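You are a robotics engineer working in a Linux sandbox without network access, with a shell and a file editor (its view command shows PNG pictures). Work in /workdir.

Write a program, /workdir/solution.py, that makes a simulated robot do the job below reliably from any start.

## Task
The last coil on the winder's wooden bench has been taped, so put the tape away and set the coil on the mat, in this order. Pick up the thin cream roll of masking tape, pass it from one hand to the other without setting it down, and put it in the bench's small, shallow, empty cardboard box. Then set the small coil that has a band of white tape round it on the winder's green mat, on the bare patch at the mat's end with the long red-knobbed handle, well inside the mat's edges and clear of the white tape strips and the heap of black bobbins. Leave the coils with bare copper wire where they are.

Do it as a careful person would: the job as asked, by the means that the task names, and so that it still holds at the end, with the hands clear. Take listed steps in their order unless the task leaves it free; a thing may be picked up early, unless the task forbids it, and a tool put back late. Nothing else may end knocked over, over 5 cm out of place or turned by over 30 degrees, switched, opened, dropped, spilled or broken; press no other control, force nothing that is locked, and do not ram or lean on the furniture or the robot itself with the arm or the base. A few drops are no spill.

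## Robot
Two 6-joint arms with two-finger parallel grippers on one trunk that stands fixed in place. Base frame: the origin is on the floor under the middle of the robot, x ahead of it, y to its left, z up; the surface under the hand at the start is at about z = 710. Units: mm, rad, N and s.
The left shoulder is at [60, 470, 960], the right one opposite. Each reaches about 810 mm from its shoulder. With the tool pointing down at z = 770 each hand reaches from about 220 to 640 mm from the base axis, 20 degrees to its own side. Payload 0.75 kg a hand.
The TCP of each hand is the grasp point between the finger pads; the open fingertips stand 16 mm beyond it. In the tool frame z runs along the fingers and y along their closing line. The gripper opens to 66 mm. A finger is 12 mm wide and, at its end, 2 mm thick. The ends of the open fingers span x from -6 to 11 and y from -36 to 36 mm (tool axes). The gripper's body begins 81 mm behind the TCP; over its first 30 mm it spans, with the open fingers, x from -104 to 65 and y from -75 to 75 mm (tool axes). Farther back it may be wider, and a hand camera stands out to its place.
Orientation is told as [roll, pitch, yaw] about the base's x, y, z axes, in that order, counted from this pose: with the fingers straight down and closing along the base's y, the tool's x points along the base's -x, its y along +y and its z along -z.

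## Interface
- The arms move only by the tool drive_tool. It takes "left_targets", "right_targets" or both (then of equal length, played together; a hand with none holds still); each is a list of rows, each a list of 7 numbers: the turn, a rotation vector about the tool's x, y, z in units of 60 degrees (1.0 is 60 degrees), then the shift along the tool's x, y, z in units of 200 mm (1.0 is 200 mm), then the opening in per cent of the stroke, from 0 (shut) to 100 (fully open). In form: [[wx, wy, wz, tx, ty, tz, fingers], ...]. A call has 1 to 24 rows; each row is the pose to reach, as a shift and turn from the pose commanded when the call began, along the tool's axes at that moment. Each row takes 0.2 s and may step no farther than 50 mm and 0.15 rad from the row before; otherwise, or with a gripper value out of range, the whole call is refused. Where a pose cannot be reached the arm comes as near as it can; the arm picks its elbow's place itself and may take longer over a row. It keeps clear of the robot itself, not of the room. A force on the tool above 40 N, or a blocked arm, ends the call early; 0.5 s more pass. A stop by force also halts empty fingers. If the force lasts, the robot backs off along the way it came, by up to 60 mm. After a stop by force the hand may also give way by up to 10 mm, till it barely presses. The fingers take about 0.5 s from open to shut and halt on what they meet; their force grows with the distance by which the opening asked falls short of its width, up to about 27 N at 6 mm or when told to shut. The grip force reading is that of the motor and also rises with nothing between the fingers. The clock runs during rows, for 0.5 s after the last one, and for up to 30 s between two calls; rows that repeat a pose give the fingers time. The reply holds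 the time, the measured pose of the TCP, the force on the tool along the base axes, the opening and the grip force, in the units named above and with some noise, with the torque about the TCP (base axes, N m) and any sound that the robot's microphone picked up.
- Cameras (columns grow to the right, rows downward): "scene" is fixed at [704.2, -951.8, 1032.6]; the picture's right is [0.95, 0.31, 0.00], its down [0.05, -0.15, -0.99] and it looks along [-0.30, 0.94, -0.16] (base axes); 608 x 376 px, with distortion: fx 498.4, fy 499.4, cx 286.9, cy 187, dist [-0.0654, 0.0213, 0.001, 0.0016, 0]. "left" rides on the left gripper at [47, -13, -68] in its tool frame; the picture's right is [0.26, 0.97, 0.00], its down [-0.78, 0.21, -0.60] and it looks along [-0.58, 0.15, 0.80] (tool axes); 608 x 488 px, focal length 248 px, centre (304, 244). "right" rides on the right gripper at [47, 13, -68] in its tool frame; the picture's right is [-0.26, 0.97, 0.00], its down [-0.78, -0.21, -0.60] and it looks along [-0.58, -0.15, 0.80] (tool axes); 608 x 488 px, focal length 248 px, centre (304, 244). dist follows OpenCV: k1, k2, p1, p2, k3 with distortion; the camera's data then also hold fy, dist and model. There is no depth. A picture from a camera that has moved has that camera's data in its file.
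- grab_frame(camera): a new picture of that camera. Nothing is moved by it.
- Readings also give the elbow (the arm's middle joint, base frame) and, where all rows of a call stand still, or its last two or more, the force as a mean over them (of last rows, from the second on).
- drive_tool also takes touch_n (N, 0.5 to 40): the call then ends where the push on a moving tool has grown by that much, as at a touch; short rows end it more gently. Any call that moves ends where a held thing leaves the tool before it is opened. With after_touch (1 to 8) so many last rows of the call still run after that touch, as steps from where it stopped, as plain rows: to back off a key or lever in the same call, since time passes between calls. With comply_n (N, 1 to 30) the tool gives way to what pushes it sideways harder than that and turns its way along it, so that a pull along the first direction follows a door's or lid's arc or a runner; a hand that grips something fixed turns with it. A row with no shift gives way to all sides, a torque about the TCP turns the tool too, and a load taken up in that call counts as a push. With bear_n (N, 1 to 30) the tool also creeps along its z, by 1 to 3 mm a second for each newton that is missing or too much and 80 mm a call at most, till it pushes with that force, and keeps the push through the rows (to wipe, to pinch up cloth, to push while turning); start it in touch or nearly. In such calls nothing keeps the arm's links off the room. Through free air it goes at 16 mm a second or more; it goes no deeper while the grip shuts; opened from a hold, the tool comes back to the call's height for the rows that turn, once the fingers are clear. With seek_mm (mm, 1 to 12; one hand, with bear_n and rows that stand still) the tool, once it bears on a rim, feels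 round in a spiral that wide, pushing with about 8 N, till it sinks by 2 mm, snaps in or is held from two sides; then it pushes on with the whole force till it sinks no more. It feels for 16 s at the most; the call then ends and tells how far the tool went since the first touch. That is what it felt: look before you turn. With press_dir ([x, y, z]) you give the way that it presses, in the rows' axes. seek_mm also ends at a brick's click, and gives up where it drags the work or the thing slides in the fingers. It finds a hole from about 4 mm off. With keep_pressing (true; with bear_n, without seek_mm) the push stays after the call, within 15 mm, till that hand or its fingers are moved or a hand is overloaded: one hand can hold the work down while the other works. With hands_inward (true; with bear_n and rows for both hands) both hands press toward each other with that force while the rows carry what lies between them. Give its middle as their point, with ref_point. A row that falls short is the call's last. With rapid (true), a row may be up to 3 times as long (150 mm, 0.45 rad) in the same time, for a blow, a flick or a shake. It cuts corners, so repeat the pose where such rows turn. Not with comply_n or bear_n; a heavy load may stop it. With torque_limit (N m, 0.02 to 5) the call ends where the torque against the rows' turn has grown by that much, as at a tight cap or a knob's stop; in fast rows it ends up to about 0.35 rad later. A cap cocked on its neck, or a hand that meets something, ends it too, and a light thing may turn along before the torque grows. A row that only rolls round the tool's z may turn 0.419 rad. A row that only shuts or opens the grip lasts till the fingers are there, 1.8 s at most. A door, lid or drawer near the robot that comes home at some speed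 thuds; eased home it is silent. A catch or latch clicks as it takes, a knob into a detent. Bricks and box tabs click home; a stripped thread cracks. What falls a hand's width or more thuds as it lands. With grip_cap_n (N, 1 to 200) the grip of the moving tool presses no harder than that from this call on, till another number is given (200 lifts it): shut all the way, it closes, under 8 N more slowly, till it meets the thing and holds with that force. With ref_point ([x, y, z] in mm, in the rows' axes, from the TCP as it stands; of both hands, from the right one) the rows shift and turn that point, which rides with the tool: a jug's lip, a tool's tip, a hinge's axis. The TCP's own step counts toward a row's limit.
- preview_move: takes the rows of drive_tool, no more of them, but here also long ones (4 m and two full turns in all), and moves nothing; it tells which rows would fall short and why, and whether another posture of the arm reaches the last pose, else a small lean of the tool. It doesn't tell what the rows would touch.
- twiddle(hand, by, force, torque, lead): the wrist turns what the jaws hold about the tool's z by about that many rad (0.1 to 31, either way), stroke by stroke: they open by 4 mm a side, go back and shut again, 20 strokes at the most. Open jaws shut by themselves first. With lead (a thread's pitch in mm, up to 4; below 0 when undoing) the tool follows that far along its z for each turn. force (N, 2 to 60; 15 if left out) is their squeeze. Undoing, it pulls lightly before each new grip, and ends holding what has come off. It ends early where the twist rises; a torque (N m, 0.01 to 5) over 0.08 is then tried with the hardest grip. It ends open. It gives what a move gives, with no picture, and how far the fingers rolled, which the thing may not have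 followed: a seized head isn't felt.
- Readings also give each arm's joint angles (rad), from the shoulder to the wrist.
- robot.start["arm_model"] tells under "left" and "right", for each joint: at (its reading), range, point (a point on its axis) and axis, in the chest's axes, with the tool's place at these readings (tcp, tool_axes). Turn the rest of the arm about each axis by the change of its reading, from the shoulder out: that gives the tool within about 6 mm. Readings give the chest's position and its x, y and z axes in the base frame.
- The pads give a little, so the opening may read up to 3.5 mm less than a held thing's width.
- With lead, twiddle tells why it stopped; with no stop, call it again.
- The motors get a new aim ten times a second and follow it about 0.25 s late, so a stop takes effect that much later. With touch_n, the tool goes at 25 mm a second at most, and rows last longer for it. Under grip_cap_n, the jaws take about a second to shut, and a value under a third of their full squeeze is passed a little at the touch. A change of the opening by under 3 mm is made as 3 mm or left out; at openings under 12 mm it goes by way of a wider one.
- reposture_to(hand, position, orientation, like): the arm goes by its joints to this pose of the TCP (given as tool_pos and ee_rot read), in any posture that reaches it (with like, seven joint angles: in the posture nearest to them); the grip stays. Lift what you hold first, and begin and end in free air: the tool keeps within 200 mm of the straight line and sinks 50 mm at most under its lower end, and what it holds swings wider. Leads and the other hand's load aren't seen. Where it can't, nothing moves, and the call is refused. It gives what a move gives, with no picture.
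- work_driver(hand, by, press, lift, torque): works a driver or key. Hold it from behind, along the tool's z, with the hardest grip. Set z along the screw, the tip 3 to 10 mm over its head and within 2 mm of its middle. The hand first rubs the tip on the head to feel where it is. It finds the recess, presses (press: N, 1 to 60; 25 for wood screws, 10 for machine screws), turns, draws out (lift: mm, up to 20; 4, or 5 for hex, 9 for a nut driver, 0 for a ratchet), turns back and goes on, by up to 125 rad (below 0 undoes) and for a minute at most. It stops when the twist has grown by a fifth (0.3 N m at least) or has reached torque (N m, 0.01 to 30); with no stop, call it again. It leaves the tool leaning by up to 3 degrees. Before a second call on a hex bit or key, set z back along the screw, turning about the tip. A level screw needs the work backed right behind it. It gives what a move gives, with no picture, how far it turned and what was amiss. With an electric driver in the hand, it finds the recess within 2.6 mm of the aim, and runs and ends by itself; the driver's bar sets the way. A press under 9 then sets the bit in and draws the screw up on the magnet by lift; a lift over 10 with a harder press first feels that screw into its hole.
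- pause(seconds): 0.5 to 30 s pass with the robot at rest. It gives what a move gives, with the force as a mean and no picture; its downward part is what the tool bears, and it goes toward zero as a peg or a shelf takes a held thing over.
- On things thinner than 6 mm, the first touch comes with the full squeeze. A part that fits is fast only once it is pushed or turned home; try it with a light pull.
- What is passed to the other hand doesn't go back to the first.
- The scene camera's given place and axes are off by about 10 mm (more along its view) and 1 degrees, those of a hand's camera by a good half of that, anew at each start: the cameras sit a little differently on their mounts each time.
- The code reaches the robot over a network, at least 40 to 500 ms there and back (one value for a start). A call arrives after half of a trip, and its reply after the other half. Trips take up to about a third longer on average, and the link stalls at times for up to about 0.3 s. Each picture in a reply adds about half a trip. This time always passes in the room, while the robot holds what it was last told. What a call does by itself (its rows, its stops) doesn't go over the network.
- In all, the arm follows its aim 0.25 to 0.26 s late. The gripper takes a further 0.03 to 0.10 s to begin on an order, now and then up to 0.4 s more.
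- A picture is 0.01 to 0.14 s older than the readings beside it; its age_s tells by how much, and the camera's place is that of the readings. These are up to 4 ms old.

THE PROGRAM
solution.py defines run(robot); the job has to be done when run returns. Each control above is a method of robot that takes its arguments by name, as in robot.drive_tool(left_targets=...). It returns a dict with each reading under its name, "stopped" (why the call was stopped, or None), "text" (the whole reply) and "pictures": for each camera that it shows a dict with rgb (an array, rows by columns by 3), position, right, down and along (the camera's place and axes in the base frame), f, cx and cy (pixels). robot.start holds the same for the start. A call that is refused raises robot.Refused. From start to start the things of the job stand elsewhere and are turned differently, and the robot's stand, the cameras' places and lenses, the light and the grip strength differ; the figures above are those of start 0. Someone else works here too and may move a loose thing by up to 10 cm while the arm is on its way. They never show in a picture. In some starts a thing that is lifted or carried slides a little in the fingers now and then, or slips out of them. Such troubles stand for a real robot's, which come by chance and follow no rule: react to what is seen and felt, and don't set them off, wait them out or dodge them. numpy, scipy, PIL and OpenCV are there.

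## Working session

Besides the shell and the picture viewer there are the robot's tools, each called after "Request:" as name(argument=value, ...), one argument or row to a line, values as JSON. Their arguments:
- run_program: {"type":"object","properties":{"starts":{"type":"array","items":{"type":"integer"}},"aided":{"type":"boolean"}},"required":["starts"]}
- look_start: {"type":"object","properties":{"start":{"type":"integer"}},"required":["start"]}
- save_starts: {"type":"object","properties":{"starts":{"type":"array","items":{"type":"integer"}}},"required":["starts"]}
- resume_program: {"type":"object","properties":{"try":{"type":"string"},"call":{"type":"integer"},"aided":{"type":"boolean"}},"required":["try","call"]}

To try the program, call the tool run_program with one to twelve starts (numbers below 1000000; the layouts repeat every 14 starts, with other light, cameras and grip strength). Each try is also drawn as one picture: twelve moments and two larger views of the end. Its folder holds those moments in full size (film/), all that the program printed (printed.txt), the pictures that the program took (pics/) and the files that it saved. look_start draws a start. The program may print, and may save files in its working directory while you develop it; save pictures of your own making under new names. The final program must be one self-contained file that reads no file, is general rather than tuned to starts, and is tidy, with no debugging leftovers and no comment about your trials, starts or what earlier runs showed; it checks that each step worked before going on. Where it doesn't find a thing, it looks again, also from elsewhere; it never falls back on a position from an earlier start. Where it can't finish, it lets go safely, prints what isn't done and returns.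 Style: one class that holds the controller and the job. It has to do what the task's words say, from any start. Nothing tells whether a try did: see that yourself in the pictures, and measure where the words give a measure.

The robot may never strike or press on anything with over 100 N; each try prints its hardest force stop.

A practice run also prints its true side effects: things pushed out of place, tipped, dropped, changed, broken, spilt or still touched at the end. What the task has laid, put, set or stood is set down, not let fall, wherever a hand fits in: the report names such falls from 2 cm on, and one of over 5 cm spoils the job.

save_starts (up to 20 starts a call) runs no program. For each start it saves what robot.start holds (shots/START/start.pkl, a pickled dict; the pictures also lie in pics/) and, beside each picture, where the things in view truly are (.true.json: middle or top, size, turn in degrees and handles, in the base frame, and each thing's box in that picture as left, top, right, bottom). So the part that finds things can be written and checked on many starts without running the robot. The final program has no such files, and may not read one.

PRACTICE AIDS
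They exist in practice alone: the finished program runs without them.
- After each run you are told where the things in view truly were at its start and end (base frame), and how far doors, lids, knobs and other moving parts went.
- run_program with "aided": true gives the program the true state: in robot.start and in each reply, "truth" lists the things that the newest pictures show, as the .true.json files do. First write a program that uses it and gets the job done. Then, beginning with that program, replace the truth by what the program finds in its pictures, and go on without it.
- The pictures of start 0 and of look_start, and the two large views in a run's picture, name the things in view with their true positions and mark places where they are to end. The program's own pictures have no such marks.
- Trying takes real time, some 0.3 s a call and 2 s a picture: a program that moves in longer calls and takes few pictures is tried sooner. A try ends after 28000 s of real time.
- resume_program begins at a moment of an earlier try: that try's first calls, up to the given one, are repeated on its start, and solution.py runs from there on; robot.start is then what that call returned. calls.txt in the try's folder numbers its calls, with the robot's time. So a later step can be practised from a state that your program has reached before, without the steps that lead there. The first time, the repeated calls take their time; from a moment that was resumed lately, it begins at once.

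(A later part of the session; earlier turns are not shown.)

View /workdir/pics/m_scene1.png

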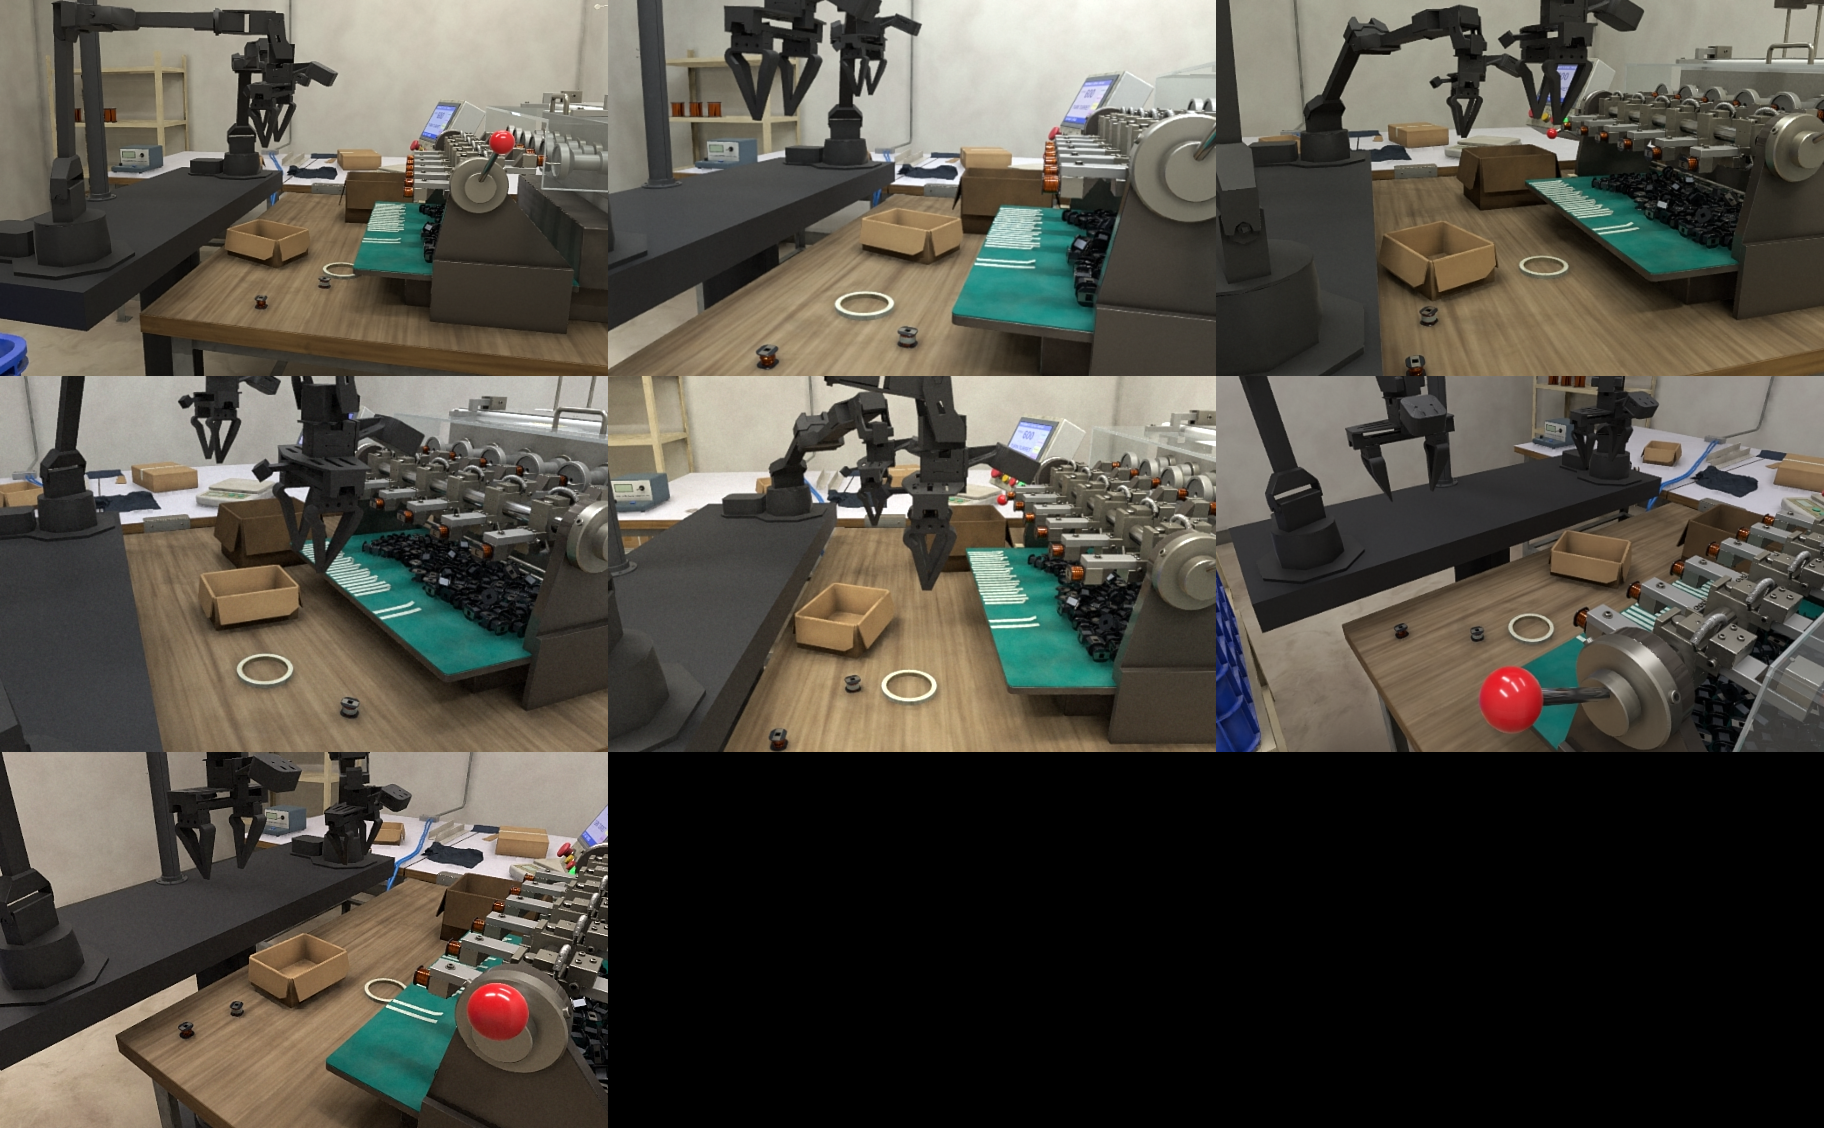

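View /workdir/pics/m_left0.png

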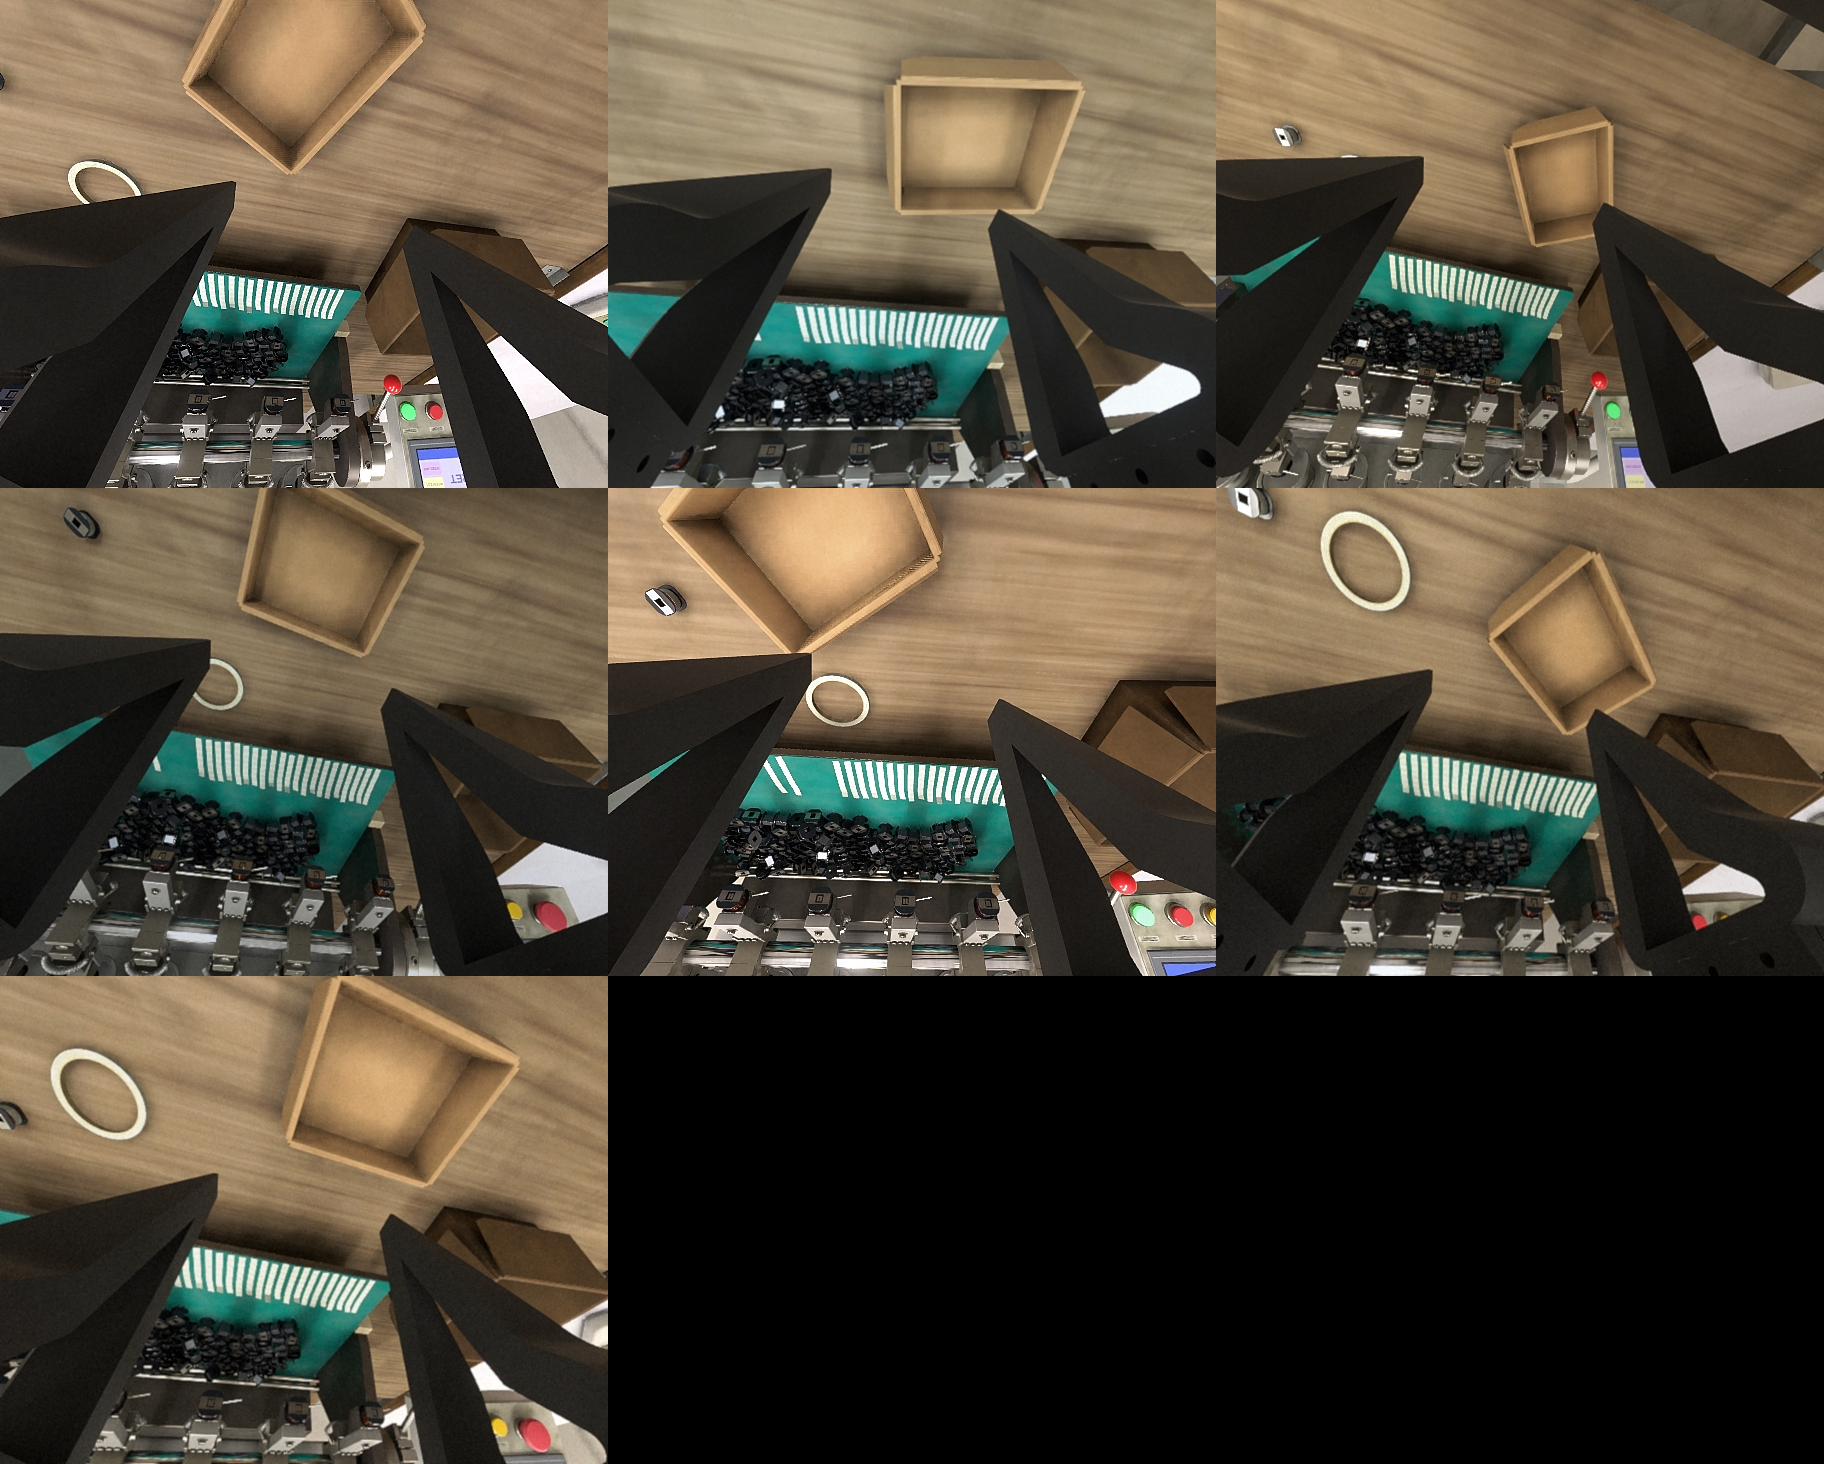

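Request:
save_starts(
  starts=[14,15,16,17,18,19,20,21,22,23,24,25,26,27],
)

```text
shots/14: start.pkl, pics/000_scene.true.json, pics/000_right.true.json, pics/000_left.true.json
shots/15: start.pkl, pics/000_scene.true.json, pics/000_right.true.json, pics/000_left.true.json
shots/16: start.pkl, pics/000_scene.true.json, pics/000_right.true.json, pics/000_left.true.json
shots/17: start.pkl, pics/000_scene.true.json, pics/000_right.true.json, pics/000_left.true.json
shots/18: start.pkl, pics/000_scene.true.json, pics/000_right.true.json, pics/000_left.true.json
shots/19: start.pkl, pics/000_scene.true.json, pics/000_right.true.json, pics/000_left.true.json
shots/20: start.pkl, pics/000_scene.true.json, pics/000_right.true.json, pics/000_left.true.json
shots/21: start.pkl, pics/000_scene.true.json, pics/000_right.true.json, pics/000_left.true.json
shots/22: start.pkl, pics/000_scene.true.json, pics/000_right.true.json, pics/000_left.true.json
shots/23: start.pkl, pics/000_scene.true.json, pics/000_right.true.json, pics/000_left.true.json
shots/24: start.pkl, pics/000_scene.true.json, pics/000_right.true.json, pics/000_left.true.json
shots/25: start.pkl, pics/000_scene.true.json, pics/000_right.true.json, pics/000_left.true.json
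shots/26: start.pkl, pics/000_scene.true.json, pics/000_right.true.json, pics/000_left.true.json
shots/27: start.pkl, pics/000_scene.true.json, pics/000_right.true.json, pics/000_left.true.json
```

```bash
mkdir -p /workdir/dev && cd /workdir && cat > dev/common.py <<'E'
import pickle,json,numpy as np,cv2
from scipy.spatial.transform import Rotation as Rot
np.set_printoptions(precision=2,suppress=True,linewidth=170)
DOWN=np.diag([-1.,1,-1])
def load(s):
    d=pickle.load(open(f'/workdir/shots/{s}/start.pkl','rb'))
    d['T']={c:json.load(open(f'/workdir/shots/{s}/pics/000_{c}.true.json'))['things'] for c in d['pictures']}
    return d
def toolR(rpy): return Rot.from_euler('xyz',rpy).as_matrix()@DOWN
def camR(p): return np.array([p['right'],p['down'],p['along']]).T
def proj(p,X):
    X=np.atleast_2d(np.array(X,float)); c=(X-p['position'])@camR(p)
    K=np.array([[p['f'],0,p['cx']],[0,p.get('fy',p['f']),p['cy']],[0,0,1]])
    return cv2.projectPoints(c,np.zeros(3),np.zeros(3),K,np.array(p.get('dist',np.zeros(5)),float))[0][:,0]
E
python3 -c "
import sys; sys.path.insert(0,'dev')
from common import *
for s in list(range(8))+[14,15,16]:
    d=load(s)
    print('==',s,[ (t['name'][-6:],t['centre']) for t in d['T']['scene'][:3]], d['pictures']['scene']['position'],d['right_tool_pos'])
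    for h in ['left','right','scene']:
        p=d['pictures'][h]
        e=[]
        for t in d['T'][h]:
            if 'box' in t and t['name'] in('taped coil','started masking tape roll','loosely wound reject coil'):
                b=t['box']; e.append(np.array([(b[0]+b[2])/2,(b[1]+b[3])/2])-proj(p,t['centre'])[0])
        if h=='scene': print('  scene',np.round(e).tolist()); continue
        R=toolR(d[h+'_ee_rot'])
        print('  ',h,R.T@(p['position']-d[h+'_tool_pos']),R.T@p['along'],R.T@p['right'],p['f'],p.get('dist'),np.round(e).tolist())
"
```

```text
== 0 [('e roll', [550.0, -203.0, 714.0]), ('ng box', [328.0, 27.0, 745.0]), ('d coil', [428.0, -291.0, 719.0])] [ 704.2 -951.8 1032.6] [390.9, -449.8, 1053.3]
   left [ 47.89 -12.27 -68.52] [-0.58  0.15  0.8 ] [ 0.26  0.97 -0.  ] 247.8 None [[-10.0, -25.0], [-11.0, -21.0]]
   right [ 47.04  13.09 -66.67] [-0.58 -0.15  0.8 ] [-0.26  0.97 -0.  ] 247.8 None [[-13.0, 6.0], [-9.0, 15.0]]
  scene [[-4.0, 2.0], [0.0, 0.0], [0.0, -0.0]]
== 1 [('e roll', [558.0, -154.0, 714.0]), ('ng box', [372.0, 112.0, 745.0]), ('d coil', [512.0, -253.0, 719.0])] [ 131.4 -814.4 1161. ] [340.9, -242.7, 1032.3]
   left [ 47.83 -12.78 -68.34] [-0.58  0.15  0.8 ] [ 0.26  0.97 -0.  ] 247.8 None []
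   right [ 47.93  13.17 -66.73] [-0.58 -0.15  0.8 ] [-0.26  0.97  0.  ] 247.8 None [[-2.0, 4.0], [-1.0, 5.0]]
  scene [[6.0, -5.0], [5.0, -7.0]]
== 2 [('e roll', [535.0, -112.0, 714.0]), ('ng box', [425.0, 210.0, 745.0]), ('d coil', [486.0, -210.0, 719.0])] [ 590.2  800.2 1222.5] [436.9, -269.8, 1018.6]
   left [ 46.95 -12.24 -68.61] [-0.58  0.15  0.8 ] [0.26 0.97 0.  ] 247.8 None [[-14.0, -36.0], [-8.0, -13.0]]
   right [ 47.77  12.36 -67.19] [-0.58 -0.15  0.8 ] [-0.25  0.97 -0.  ] 247.8 None [[-16.0, -8.0], [-16.0, -2.0], [-18.0, 1.0]]
  scene [[4.0, 2.0], [4.0, 1.0], [3.0, 2.0]]
== 3 [('e roll', [503.0, -29.0, 714.0]), ('ng box', [307.0, 104.0, 745.0]), ('d coil', [325.0, -191.0, 719.0])] [ 422.  -812.9 1211.4] [362.6, -207.9, 1020.6]
   left [ 47.29 -12.31 -68.1 ] [-0.58  0.15  0.8 ] [ 0.26  0.97 -0.  ] 247.8 None [[7.0, 5.0], [10.0, 15.0]]
   right [ 47.28  11.99 -66.75] [-0.58 -0.15  0.8 ] [-0.26  0.97 -0.  ] 247.8 None [[35.0, -24.0], [21.0, -6.0]]
  scene [[4.0, 6.0], [4.0, 6.0]]
== 4 [('e roll', [518.0, -40.0, 714.0]), ('ng box', [318.0, -30.0, 745.0]), ('d coil', [392.0, -214.0, 719.0])] [ 710.1  521.2 1231.2] [399.9, -312.0, 1090.9]
   left [ 46.94 -12.23 -68.64] [-0.58  0.15  0.8 ] [0.26 0.97 0.  ] 247.8 None [[29.0, -5.0], [26.0, 28.0]]
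   right [ 46.93  11.93 -66.47] [-0.58 -0.15  0.8 ] [-0.26  0.97 -0.  ] 247.8 None [[2.0, 11.0], [1.0, 13.0]]
  scene [[7.0, -6.0], [-2.0, -3.0]]
== 5 [('e roll', [356.0, -92.0, 714.0]), ('ng box', [381.0, 162.0, 745.0]), ('d coil', [328.0, -194.0, 719.0])] [ 599.7 -800.1 1044.6] [300.5, -188.1, 1091.4]
   left [ 47.55 -13.07 -68.53] [-0.58  0.15  0.8 ] [0.26 0.97 0.  ] 247.8 None [[-14.0, -5.0], [-18.0, 1.0]]
   right [ 48.14  12.9  -66.58] [-0.58 -0.15  0.8 ] [-0.26  0.97  0.  ] 247.8 None [[-20.0, 2.0], [-19.0, 5.0]]
  scene [[4.0, 7.0], [6.0, 4.0]]
== 6 [('e roll', [431.0, -216.0, 714.0]), ('ng box', [334.0, 77.0, 745.0]), ('d coil', [481.0, -319.0, 719.0])] [ 853.6 -771.2 1136. ] [412.3, -381.2, 1083.5]
   left [ 47.49 -12.84 -68.56] [-0.58  0.15  0.8 ] [0.26 0.97 0.  ] 247.8 None [[-17.0, -17.0], [-17.0, -16.0]]
   right [ 48.01  12.33 -66.93] [-0.58 -0.15  0.8 ] [-0.26  0.97  0.  ] 247.8 None [[12.0, -11.0], [7.0, -5.0]]
  scene [[-12.0, -6.0], [-14.0, -8.0]]
== 7 [('e roll', [503.0, -91.0, 714.0]), ('ng box', [295.0, -11.0, 745.0]), ('d coil', [477.0, -187.0, 719.0])] [  658.6 -1201.8  1132.9] [401.9, -323.8, 1049.6]
   left [ 47.82 -12.61 -68.53] [-0.57  0.15  0.8 ] [0.26 0.97 0.  ] 247.8 None [[31.0, 11.0], [22.0, 10.0]]
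   right [ 47.66  13.31 -67.04] [-0.58 -0.15  0.8 ] [-0.26  0.97 -0.  ] 247.8 None [[-13.0, -8.0], [-11.0, -0.0], [-11.0, 10.0]]
  scene [[8.0, 8.0], [9.0, 7.0], [10.0, 7.0]]
== 14 [('e roll', [550.0, -203.0, 714.0]), ('ng box', [328.0, 27.0, 745.0]), ('d coil', [428.0, -291.0, 719.0])] [ 446.   713.  1076.6] [354.0, -337.9, 1028.9]
   left [ 47.09 -12.03 -68.85] [-0.58  0.15  0.8 ] [0.26 0.97 0.  ] 247.8 None [[-15.0, -37.0], [-9.0, -23.0]]
   right [ 47.41  11.93 -66.71] [-0.58 -0.15  0.8 ] [-0.26  0.97  0.  ] 247.8 None [[-29.0, 18.0], [-9.0, 11.0]]
  scene [[3.0, 4.0], [3.0, 4.0]]
== 15 [('e roll', [558.0, -154.0, 714.0]), ('ng box', [372.0, 112.0, 745.0]), ('d coil', [512.0, -253.0, 719.0])] [ 630.3 -856.6 1090.8] [399.6, -319.5, 1018.5]
   left [ 47.91 -12.55 -68.21] [-0.58  0.15  0.8 ] [0.26 0.97 0.  ] 247.8 None []
   right [ 47.14  13.26 -66.34] [-0.58 -0.15  0.8 ] [-0.26  0.97  0.  ] 247.8 None [[-8.0, -0.0], [-6.0, 7.0], [-4.0, 7.0]]
  scene [[4.0, -8.0], [8.0, -10.0], [10.0, -13.0]]
== 16 [('e roll', [535.0, -112.0, 714.0]), ('ng box', [425.0, 210.0, 745.0]), ('d coil', [486.0, -210.0, 719.0])] [-218.7 -436.4 1201.8] [343.4, -239.3, 1027.7]
   left [ 46.05 -12.58 -67.74] [-0.58  0.15  0.8 ] [0.25 0.97 0.  ] 247.8 None [[-3.0, -29.0], [13.0, -6.0]]
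   right [ 47.87  11.73 -66.55] [-0.58 -0.15  0.8 ] [-0.26  0.97  0.  ] 247.8 None [[-30.0, 2.0], [-16.0, 2.0], [-15.0, 6.0]]
  scene [[-4.0, -4.0], [-5.0, -5.0], [-7.0, -6.0]]
```

```bash
cd /workdir && cat > solution.py <<'E'
import numpy as np, pickle, time
from scipy.spatial.transform import Rotation as Rot
DOWN=np.diag([-1.,1,-1])
def pose(r,h): return np.array(r[h+'_tool_pos'],float),Rot.from_euler('xyz',r[h+'_ee_rot']).as_matrix()@DOWN
def ori(yaw,tilt,roll=0):
    return Rot.from_euler('z',yaw,degrees=True).as_matrix()@Rot.from_euler('y',-tilt,degrees=True).as_matrix()@Rot.from_euler('z',roll,degrees=True).as_matrix()@DOWN
def run(robot):
    log=[robot.start]; st={'r':robot.start}
    def go(h,p,R,g=100,step=30):
        p0,R0=pose(st['r'],h)
        d=R0.T@(np.array(p)-p0); w=Rot.from_matrix(R0.T@R).as_rotvec()
        n=int(max(np.linalg.norm(d)/step,np.linalg.norm(w)/0.12))+1
        rows=[list(w*(i+1)/n/np.radians(60))+list(d*(i+1)/n/200)+[g] for i in range(n)]
        if len(log)<3: print(robot.preview_move(**{h+'_targets':rows}))
        t=time.time()
        r=robot.drive_tool(**{h+'_targets':rows}); st['r']=r
        if len(log)<3: print(r['text'],r.keys(),r['pictures'].keys())
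        p1,R1=pose(r,h)
        print(h,p,'err',(p1-p).round(1),np.degrees(Rot.from_matrix(R1@R.T).as_rotvec()).round(1),r['stopped'],r[h+'_contact_force'],r[h+'_joint angles'],r['time'])
        f=robot.grab_frame(camera=h)
        if len(log)<3: print(f['text'],f.keys())
        log.append((h,r,f))
    go('right',[350,-300,1000],ori(0,-20))
    go('right',[350,-250,950],ori(30,-20))
    go('right',[420,-250,880],ori(30,0))
    go('right',[450,-250,850],ori(30,30))
    go('right',[428,-291,790],ori(30,0))
    go('right',[428,-291,770],ori(30,30))
    log.append(('scene',None,robot.grab_frame(camera='scene')))
    go('right',[428,-291,770],ori(90,30))
    log.append(('scene',None,robot.grab_frame(camera='scene')))
    go('right',[428,-291,790],ori(90,0),50)
    log.append(('scene',None,robot.grab_frame(camera='scene')))
    go('right',[490,-203,780],ori(90,0),0)
    go('right',[400,-203,900],ori(60,-20),100)
    go('right',[300,-250,900],ori(-30,0),100)
    go('right',[500,-300,900],ori(15,30),100)
    log.append(('scene',None,robot.grab_frame(camera='scene')))
    pickle.dump(log,open('log.pkl','wb'))
E
```

```text
(no output)
```

Request:
run_program(
  starts=[0],
  aided=true,
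)

```text
start 0: the program ran to its end; ended at 40 s after 30 calls; force stops 0; side effects: none; picture: runs/003_start0/film.png
truly, at the start (base frame, mm): started masking tape roll middle [550.0, -203.0, 714.0], turned -63.0 degrees; empty packing box middle [328.0, 27.0, 745.0], turned -28.0 degrees; taped coil middle [428.0, -291.0, 719.0], turned -122.0 degrees; green mat top [655.0, -305.0, 800.0], turned -90.0 degrees; tape strip middle [610.0, 17.0, 800.0], turned -87.0 degrees; tape strip middle [609.0, -27.0, 800.0], turned -86.0 degrees; tape strip middle [609.0, -41.0, 800.0], turned -86.0 degrees; wound coil middle [698.0, -326.0, 937.0], turned -90.0 degrees; wound coil middle [698.0, 74.0, 937.0], turned -90.0 degrees; wound coil middle [698.0, -26.0, 937.0], turned -90.0 degrees; loosely wound reject coil middle [259.0, -420.0, 719.0], turned -90.0 degrees; tape strip end middle [678.0, 23.0, 805.0], turned to 71.7 degrees (shut 0.0, open 110.0); wound coil middle [698.0, 174.0, 937.0], turned -90.0 degrees; wound coil middle [698.0, -126.0, 937.0], turned -90.0 degrees; tape strip end middle [681.0, -62.0, 800.0], turned to -0.0 degrees (shut 0.0, open 110.0); wound coil middle [698.0, -226.0, 937.0], turned -90.0 degrees
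truly, at the end (base frame, mm): started masking tape roll middle [550.0, -203.0, 714.0], turned -63.0 degrees; empty packing box middle [328.0, 27.0, 745.0], turned -28.0 degrees; taped coil middle [428.0, -291.0, 719.0], turned -122.0 degrees; green mat top [655.0, -305.0, 800.0], turned -90.0 degrees; tape strip middle [607.0, -225.0, 800.0], turned -85.0 degrees; tape strip length middle [620.0, -224.0, 800.0], turned to -0.1 degrees (shut 0.0, open 110.0); tape strip middle [608.0, -203.0, 800.0], turned -85.0 degrees; tape strip length middle [632.0, -223.0, 800.0], turned to 0.1 degrees (shut 0.0, open 110.0); tape strip length middle [620.0, -202.0, 800.0], turned to -0.1 degrees (shut 0.0, open 110.0); tape strip length middle [643.0, -222.0, 800.0], turned to 0.0 degrees (shut 0.0, open 110.0); tape strip length middle [632.0, -201.0, 800.0], turned to 0.1 degrees (shut 0.0, open 110.0); wound coil middle [698.0, -326.0, 937.0], turned -90.0 degrees; tape strip length middle [655.0, -221.0, 800.0], turned to -0.1 degrees (shut 0.0, open 110.0); tape strip length middle [644.0, -200.0, 800.0], turned to -0.0 degrees (shut 0.0, open 110.0); wound coil middle [698.0, -226.0, 937.0], turned -90.0 degrees; tape strip length middle [667.0, -220.0, 800.0], turned to 0.0 degrees (shut 0.0, open 110.0)
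truly, parts that move: tape strip end turns from 0 (shut) to 110 (open) degrees: 71.7 at the start, 71.7 to 71.7 on the way, 71.7 at the end; tape strip end turns from 0 (shut) to 110 (open) degrees: -0 at the start, -0 to -0 on the way, -0 at the end; tape strip length turns from 0 (shut) to 110 (open) degrees: -0.1 at the start, -0.1 to -0.1 on the way, -0.1 at the end; tape strip length turns from 0 (shut) to 110 (open) degrees: -0.1 at the start, -0.1 to -0.1 on the way, -0.1 at the end; tape strip length turns from 0 (shut) to 110 (open) degrees: 0.1 at the start, 0.1 to 0.1 on the way, 0.1 at the end; tape strip length turns from 0 (shut) to 110 (open) degrees: 0.1 at the start, 0.1 to 0.1 on the way, 0.1 at the end; tape strip length turns from 0 (shut) to 110 (open) degrees: 0 at the start, 0 to 0 on the way, 0 at the end; tape strip length turns from 0 (shut) to 110 (open) degrees: -0 at the start, -0 to -0 on the way, -0 at the end
right_tool_pos: [348.7, -249.2, 951.2]
right_ee_rot: [0.0, 0.358, 0.513]
right_contact_force: [-12.8, -10.3, -1.7]
right_moment: [-0.18, 0.35, -0.02]
right_grip_width: 66.0
right_finger_force: 0.2
right_joint angles: [0.63, 0.304, 0.0, 1.573, 0.042, 1.621, 0.112]
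right_elbow: [178.0, -383.9, 1228.0]
right joints allow a turn about the tool's z of: [2.967, -3.142]
chest position: [-0.1, 0.2, 960.1]
chest axes: [[1.0, 0.0, 0.0], [0.0, 1.0, 0.0], [0.0, 0.0, 1.0]] dict_keys(['stopped', 'text', 'time', 'left_tool_pos', 'left_ee_rot', 'left_contact_force', 'left_moment', 'left_grip_width', 'left_finger_force', 'left_joint angles', 'left_elbow', 'right_tool_pos', 'right_ee_rot', 'right_contact_force', 'right_moment', 'right_grip_width', 'right_finger_force', 'right_joint angles', 'right_elbow', "right joints allow a turn about the tool's z of", 'chest position', 'chest axes', 'truth', 'pictures']) dict_keys([])
right [350, -250, 950] err [-1.3  0.8  1.2] [-0.3  0.4 -0.6] None [-12.8, -10.3, -1.7] [0.63, 0.304, 0.0, 1.573, 0.042, 1.621, 0.112] 5.7
taken dict_keys(['stopped', 'text', 'taken', 'truth', 'pictures'])
right [420, -250, 880] err [3.4 6.1 2.2] [ 0.4 -0.2  0.3] None [1.7, 1.5, 5.2] [0.555, 0.356, 0.0, 1.695, 0.007, 1.086, 0.021] 8.3
right [450, -250, 850] err [ -2.6  -1.1 -15.6] [-1.   1.9  0.4] None [12.4, 8.3, -5.9] [0.51, 0.3, 0.0, 2.084, 0.038, 0.272, -0.056] 11.0
right [428, -291, 790] err [ 1.2  1.5 11. ] [ 1.4 -2.   0. ] None [-13.6, -5.8, 3.0] [0.452, 0.447, 0.0, 1.873, 0.009, 0.782, -0.079] 13.7
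right [428, -291, 770] err [ 1.3  1.2 -5.4] [-2.2  3.1  0.2] None [8.2, 3.7, -6.4] [0.438, 0.433, 0.0, 2.211, 0.67, 0.056, -0.754] 16.8
right [428, -291, 770] err [-0.8 -1.2  7.6] [ 0.8 -0.9 -0.6] None [-12.4, -0.7, 5.7] [0.204, 0.506, 0.0, 2.018, 0.895, 0.691, -2.087] 21.0
right [428, -291, 790] err [-2.8 -5.2 -9.1] [-0.1  1.   0.1] None [-7.3, -3.2, -4.7] [0.442, 0.503, 0.0, 1.859, 0.007, 0.796, -1.136] 24.4
right [490, -203, 780] err [ 3.6  1.9 10.6] [ 0.  -1.   0.3] None [-16.4, -10.8, 2.7] [0.559, 0.747, 0.0, 1.346, -0.01, 1.035, -1.014] 27.5
right [400, -203, 900] err [ -0.8  -1.5 -20.8] [-1.6  1.5  0.3] None [-0.2, -0.8, -8.7] [0.717, 0.614, 0.0, 1.319, -0.115, 1.578, -0.318] 30.4
right [300, -250, 900] err [1.1 4.2 8.8] [ 0.8 -0.3 -0.3] None [11.8, 9.8, -0.4] [0.745, 0.023, 0.0, 2.072, 0.007, 1.033, 1.271] 34.9
right [500, -300, 900] err [-9.9 -0.1 11.2] [ 0.7 -0.7 -0.2] None [-13.3, -4.9, 0.0] [0.405, 0.169, 0.0, 1.976, -0.15, 0.468, 0.265] 38.2
```

```bash
cd /workdir && ls runs runs/003_start0 runs/003_start0/pics | head -70 | tr '\n' ' '; head -c 1500 runs/003_start0/printed.txt; cat runs/003_start0/calls.txt | cut -c1-200 | head; cat >> dev/common.py <<'E'
def montage(ims,path,cols=3,scale=1.0):
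    ims=[cv2.resize(np.ascontiguousarray(i),None,fx=scale,fy=scale,interpolation=cv2.INTER_AREA if scale<1 else cv2.INTER_CUBIC) for i in ims]
    h=max(i.shape[0] for i in ims); w=max(i.shape[1] for i in ims)
    M=np.zeros((h*((len(ims)+cols-1)//cols),w*cols,3),np.uint8)
    for k,i in enumerate(ims):
        if i.ndim==2: i=np.dstack([i]*3)
        M[k//cols*h:k//cols*h+i.shape[0],k%cols*w:k%cols*w+i.shape[1]]=i
    cv2.imwrite(path,M[...,::-1])
E
python3 -c "
import sys; sys.path.insert(0,'dev')
from common import *
L=pickle.load(open('runs/003_start0/log.pkl','rb'))
montage([f['pictures'][h]['rgb'] for h,r,f in L[1:]],'pics/a.png',4,0.8)
"
```

```text
runs: 003_start0  runs/003_start0: calls.txt film film.png log.pkl pics printed.txt solution.py  runs/003_start0/pics: 000_left.json 000_left.png 000_right.json 000_right.png 000_scene.json 000_scene.png 003_right.json 003_right.png 007_right.json 007_right.png 009_right.json 009_right.png 012_right.json 012_right.png 014_right.json 014_right.png 017_right.json 017_right.png 018_scene.json 018_scene.png 020_right.json 020_right.png 021_scene.json 021_scene.png 023_right.json 023_right.png 024_scene.json 024_scene.png 026_right.json 026_right.png 028_right.json 028_right.png 031_right.json 031_right.png 034_right.json 034_right.png 035_scene.json 035_scene.png {'stopped': None, 'text': 'every row is in reach', 'every row is in reach': '', 'truth': [{'name': 'started masking tape roll', 'centre': [550.0, -203.0, 714.0], 'size': [92.0, 92.0, 8.0], 'yaw': -63.0, 'tilt': 0, 'foot_top_z': [710.0, 718.0]}, {'name': 'empty packing box', 'centre': [328.0, 27.0, 745.0], 'size': [193.0, 162.0, 70.0], 'yaw': -28.0, 'tilt': 0, 'foot_top_z': [710.0, 780.0]}, {'name': 'taped coil', 'centre': [428.0, -291.0, 719.0], 'size': [26.0, 24.0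, 19.0], 'yaw': -122.0, 'tilt': 0, 'foot_top_z': [710.0, 729.0]}, {'name': 'green mat', 'top': [655.0, -305.0, 800.0], 'size': [160.0, 84.0], 'yaw': -90.0}, {'name': 'tape strip', 'centre': [610.0, 17.0, 800.0], 'size': [8.0, 12.0, 0.0], 'yaw': -87.0, 'tilt': 0, 'foot_top_z': [800.0, 800.0]}, {'name': 'tape strip', 'centre': [609.0, -27.0, 800.0], 'size': [8.0, 12.0, 0.0], 'yaw': -86.0, 'tilt': 0, 'foot_top_z': [800.0, 800.0]}, {'name': 'tape strip', 'centre': [609.0, -41.0, 800.0], 'size': [8.0, 13.0, 0.0], 'yaw': -86.0, 'tilt': 0, 'foot_top_z': [800.0, 800.0]}, {'name': 'wound coil', 'centre': [698.0, -326.0, 937.0], 'size': [26.0, 24.0, 19.0], 'yaw': -90.0, 'tilt': 90, 'foot_top_z': [925.0, 949.0]}, {'name': 'wound coil', 'centre': [698.0, 74.0, 937.0], 'size': [26.0, 24.0, 19.0], 'yaw': -90.0, 'tilt': 90, 'foot_top_z': [925.0, 949.0]}, {'name': 'wound coil', 'centre': [698.0, -26.0, 937.0], 'size': [26.0, 24.0, 19.0], 'yaw': -90.0, 'tilt': 90, 'foot_top_z': [925.0, 949.0]}, {'name': 'loosely wound reject coil', 1 0.3 s preview_move
2 2.4 s drive_tool
3 2.9 s grab_frame
4 3.6 s preview_move
5 5.7 s drive_tool
6 6.2 s grab_frame
7 8.3 s drive_tool
8 8.8 s grab_frame
9 11.0 s drive_tool
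10 11.5 s grab_frame
```

View /workdir/pics/a.png

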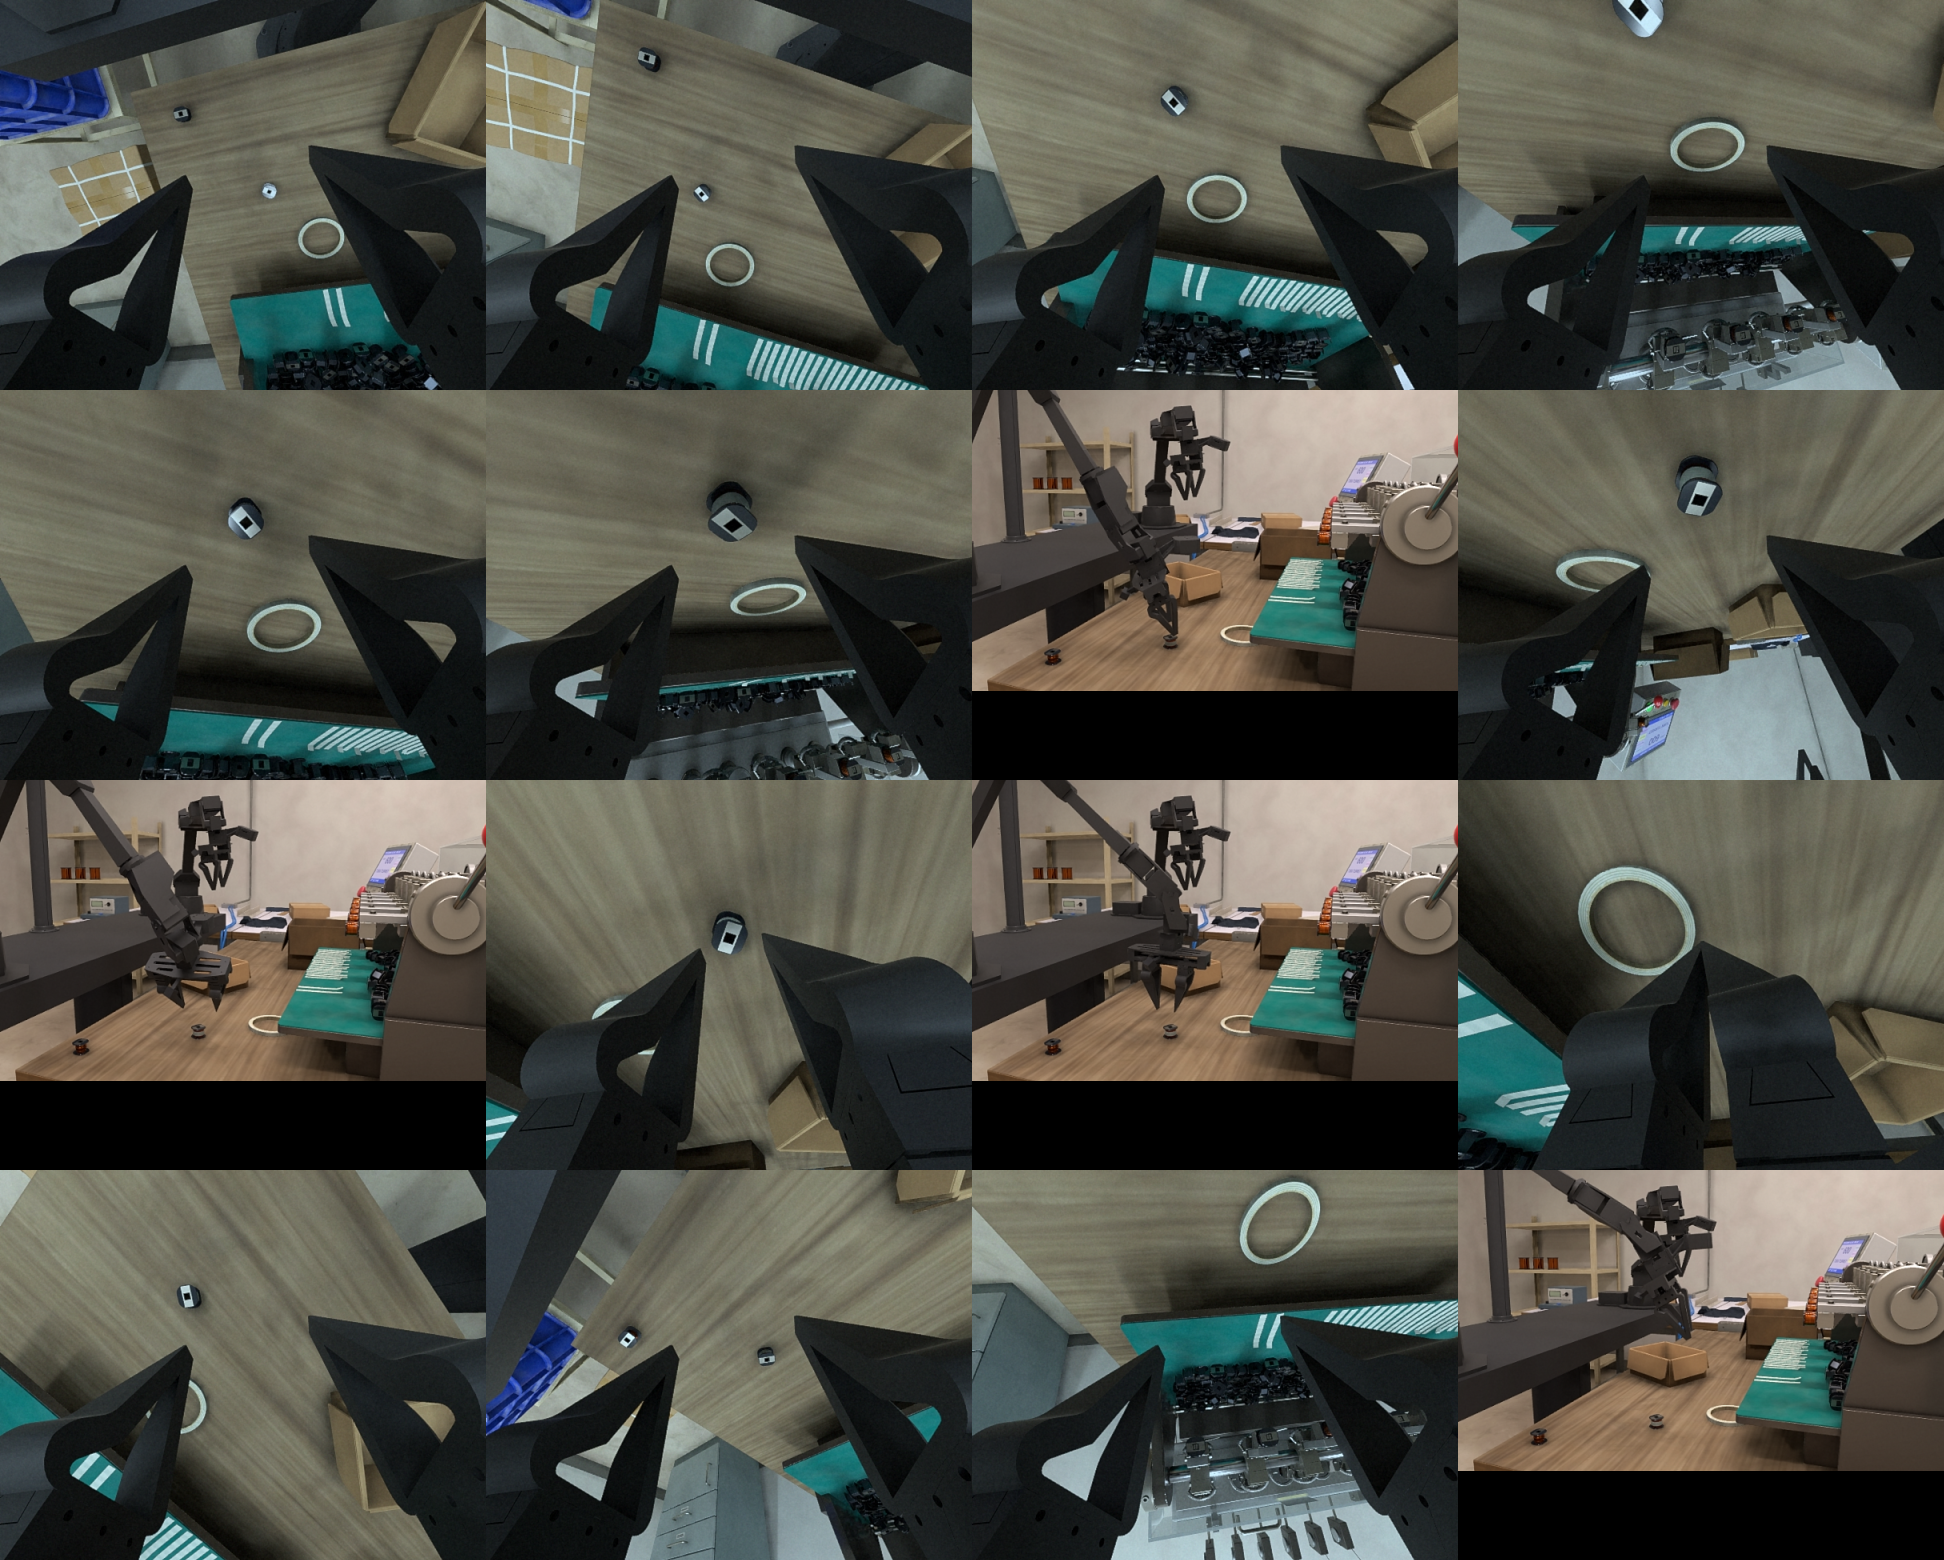

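```bash
cd /workdir && cat > solution.py <<'E'
import numpy as np, pickle, time
from scipy.spatial.transform import Rotation as Rot
DOWN=np.diag([-1.,1,-1])
def pose(r,h): return np.array(r[h+'_tool_pos'],float),Rot.from_euler('xyz',r[h+'_ee_rot']).as_matrix()@DOWN
def ori(yaw,tilt,roll=0):
    return Rot.from_euler('z',yaw,degrees=True).as_matrix()@Rot.from_euler('y',-tilt,degrees=True).as_matrix()@Rot.from_euler('z',roll,degrees=True).as_matrix()@DOWN
def run(robot):
    log=[]; cmd={}
    rng=np.random.default_rng(1)
    def rec(h,r,tag):
        r={k:v for k,v in r.items() if k not in('pictures','truth')}
        log.append((h,tag,cmd[h][0].copy(),cmd[h][1].copy(),r))
        if r['stopped']: print(r['text'])
    def go(h,p,R,g=100,step=30,tag=''):
        p0,R0=cmd[h]
        d=R0.T@(np.array(p)-p0); w=Rot.from_matrix(R0.T@R).as_rotvec()
        n=int(max(np.linalg.norm(d)/step,np.linalg.norm(w)/0.12))+1
        rows=[list(w*(i+1)/n/np.radians(60))+list(d*(i+1)/n/200)+[g] for i in range(n)]
        r=robot.drive_tool(**{h+'_targets':rows}); cmd[h]=(np.array(p,float),R)
        rec(h,r,tag)
    for h,s in(('left',-1),('right',1)):
        p=np.array([330,-s*330,980.]);R=ori(s*20,0)
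        r=robot.reposture_to(hand=h,position=list(p),orientation=list(Rot.from_matrix(R@DOWN).as_euler('xyz')))
        cmd[h]=(p,R); rec(h,r,'rep')
    for h,s in(('right',1),('left',-1)):
        for i in range(30):
            p=np.array([rng.uniform(300,450),-s*rng.uniform(50,350),rng.uniform(850,1000)])
            az=np.degrees(np.arctan2(p[1]+s*470,p[0]-60))
            R=ori(az+rng.uniform(-40,40),rng.uniform(-20,25),rng.uniform(-30,30))
            if 'every row' not in robot.preview_move(**{h+'_targets':[list(Rot.from_matrix(cmd[h][1].T@R).as_rotvec()/np.radians(60))+list(cmd[h][1].T@(p-cmd[h][0])/200)+[100]]})['text']: continue
            go(h,p,R,tag='rand',step=rng.choice([15,30]) if np.linalg.norm(p-cmd[h][0])<340 else 30)
            if i%5==0: rec(h,robot.pause(seconds=2),'pause')
        p=np.array([400,-s*200,860.]);R=ori(s*40,0)
        go(h,p,R,tag='rand')
        if h=='right':
          for ax in (2,0,1):
            for sg,n in((-1,5),(1,10)):
                for k in range(n):
                    p=p+np.eye(3)[ax]*sg*2; go(h,p,R,tag='step%d'%ax)
        go(h,[330,-s*330,980.],ori(s*20,0),tag='rand')
    pickle.dump((robot.start['arm_model'],log),open('log.pkl','wb'))
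E
```

```text
(no output)
```

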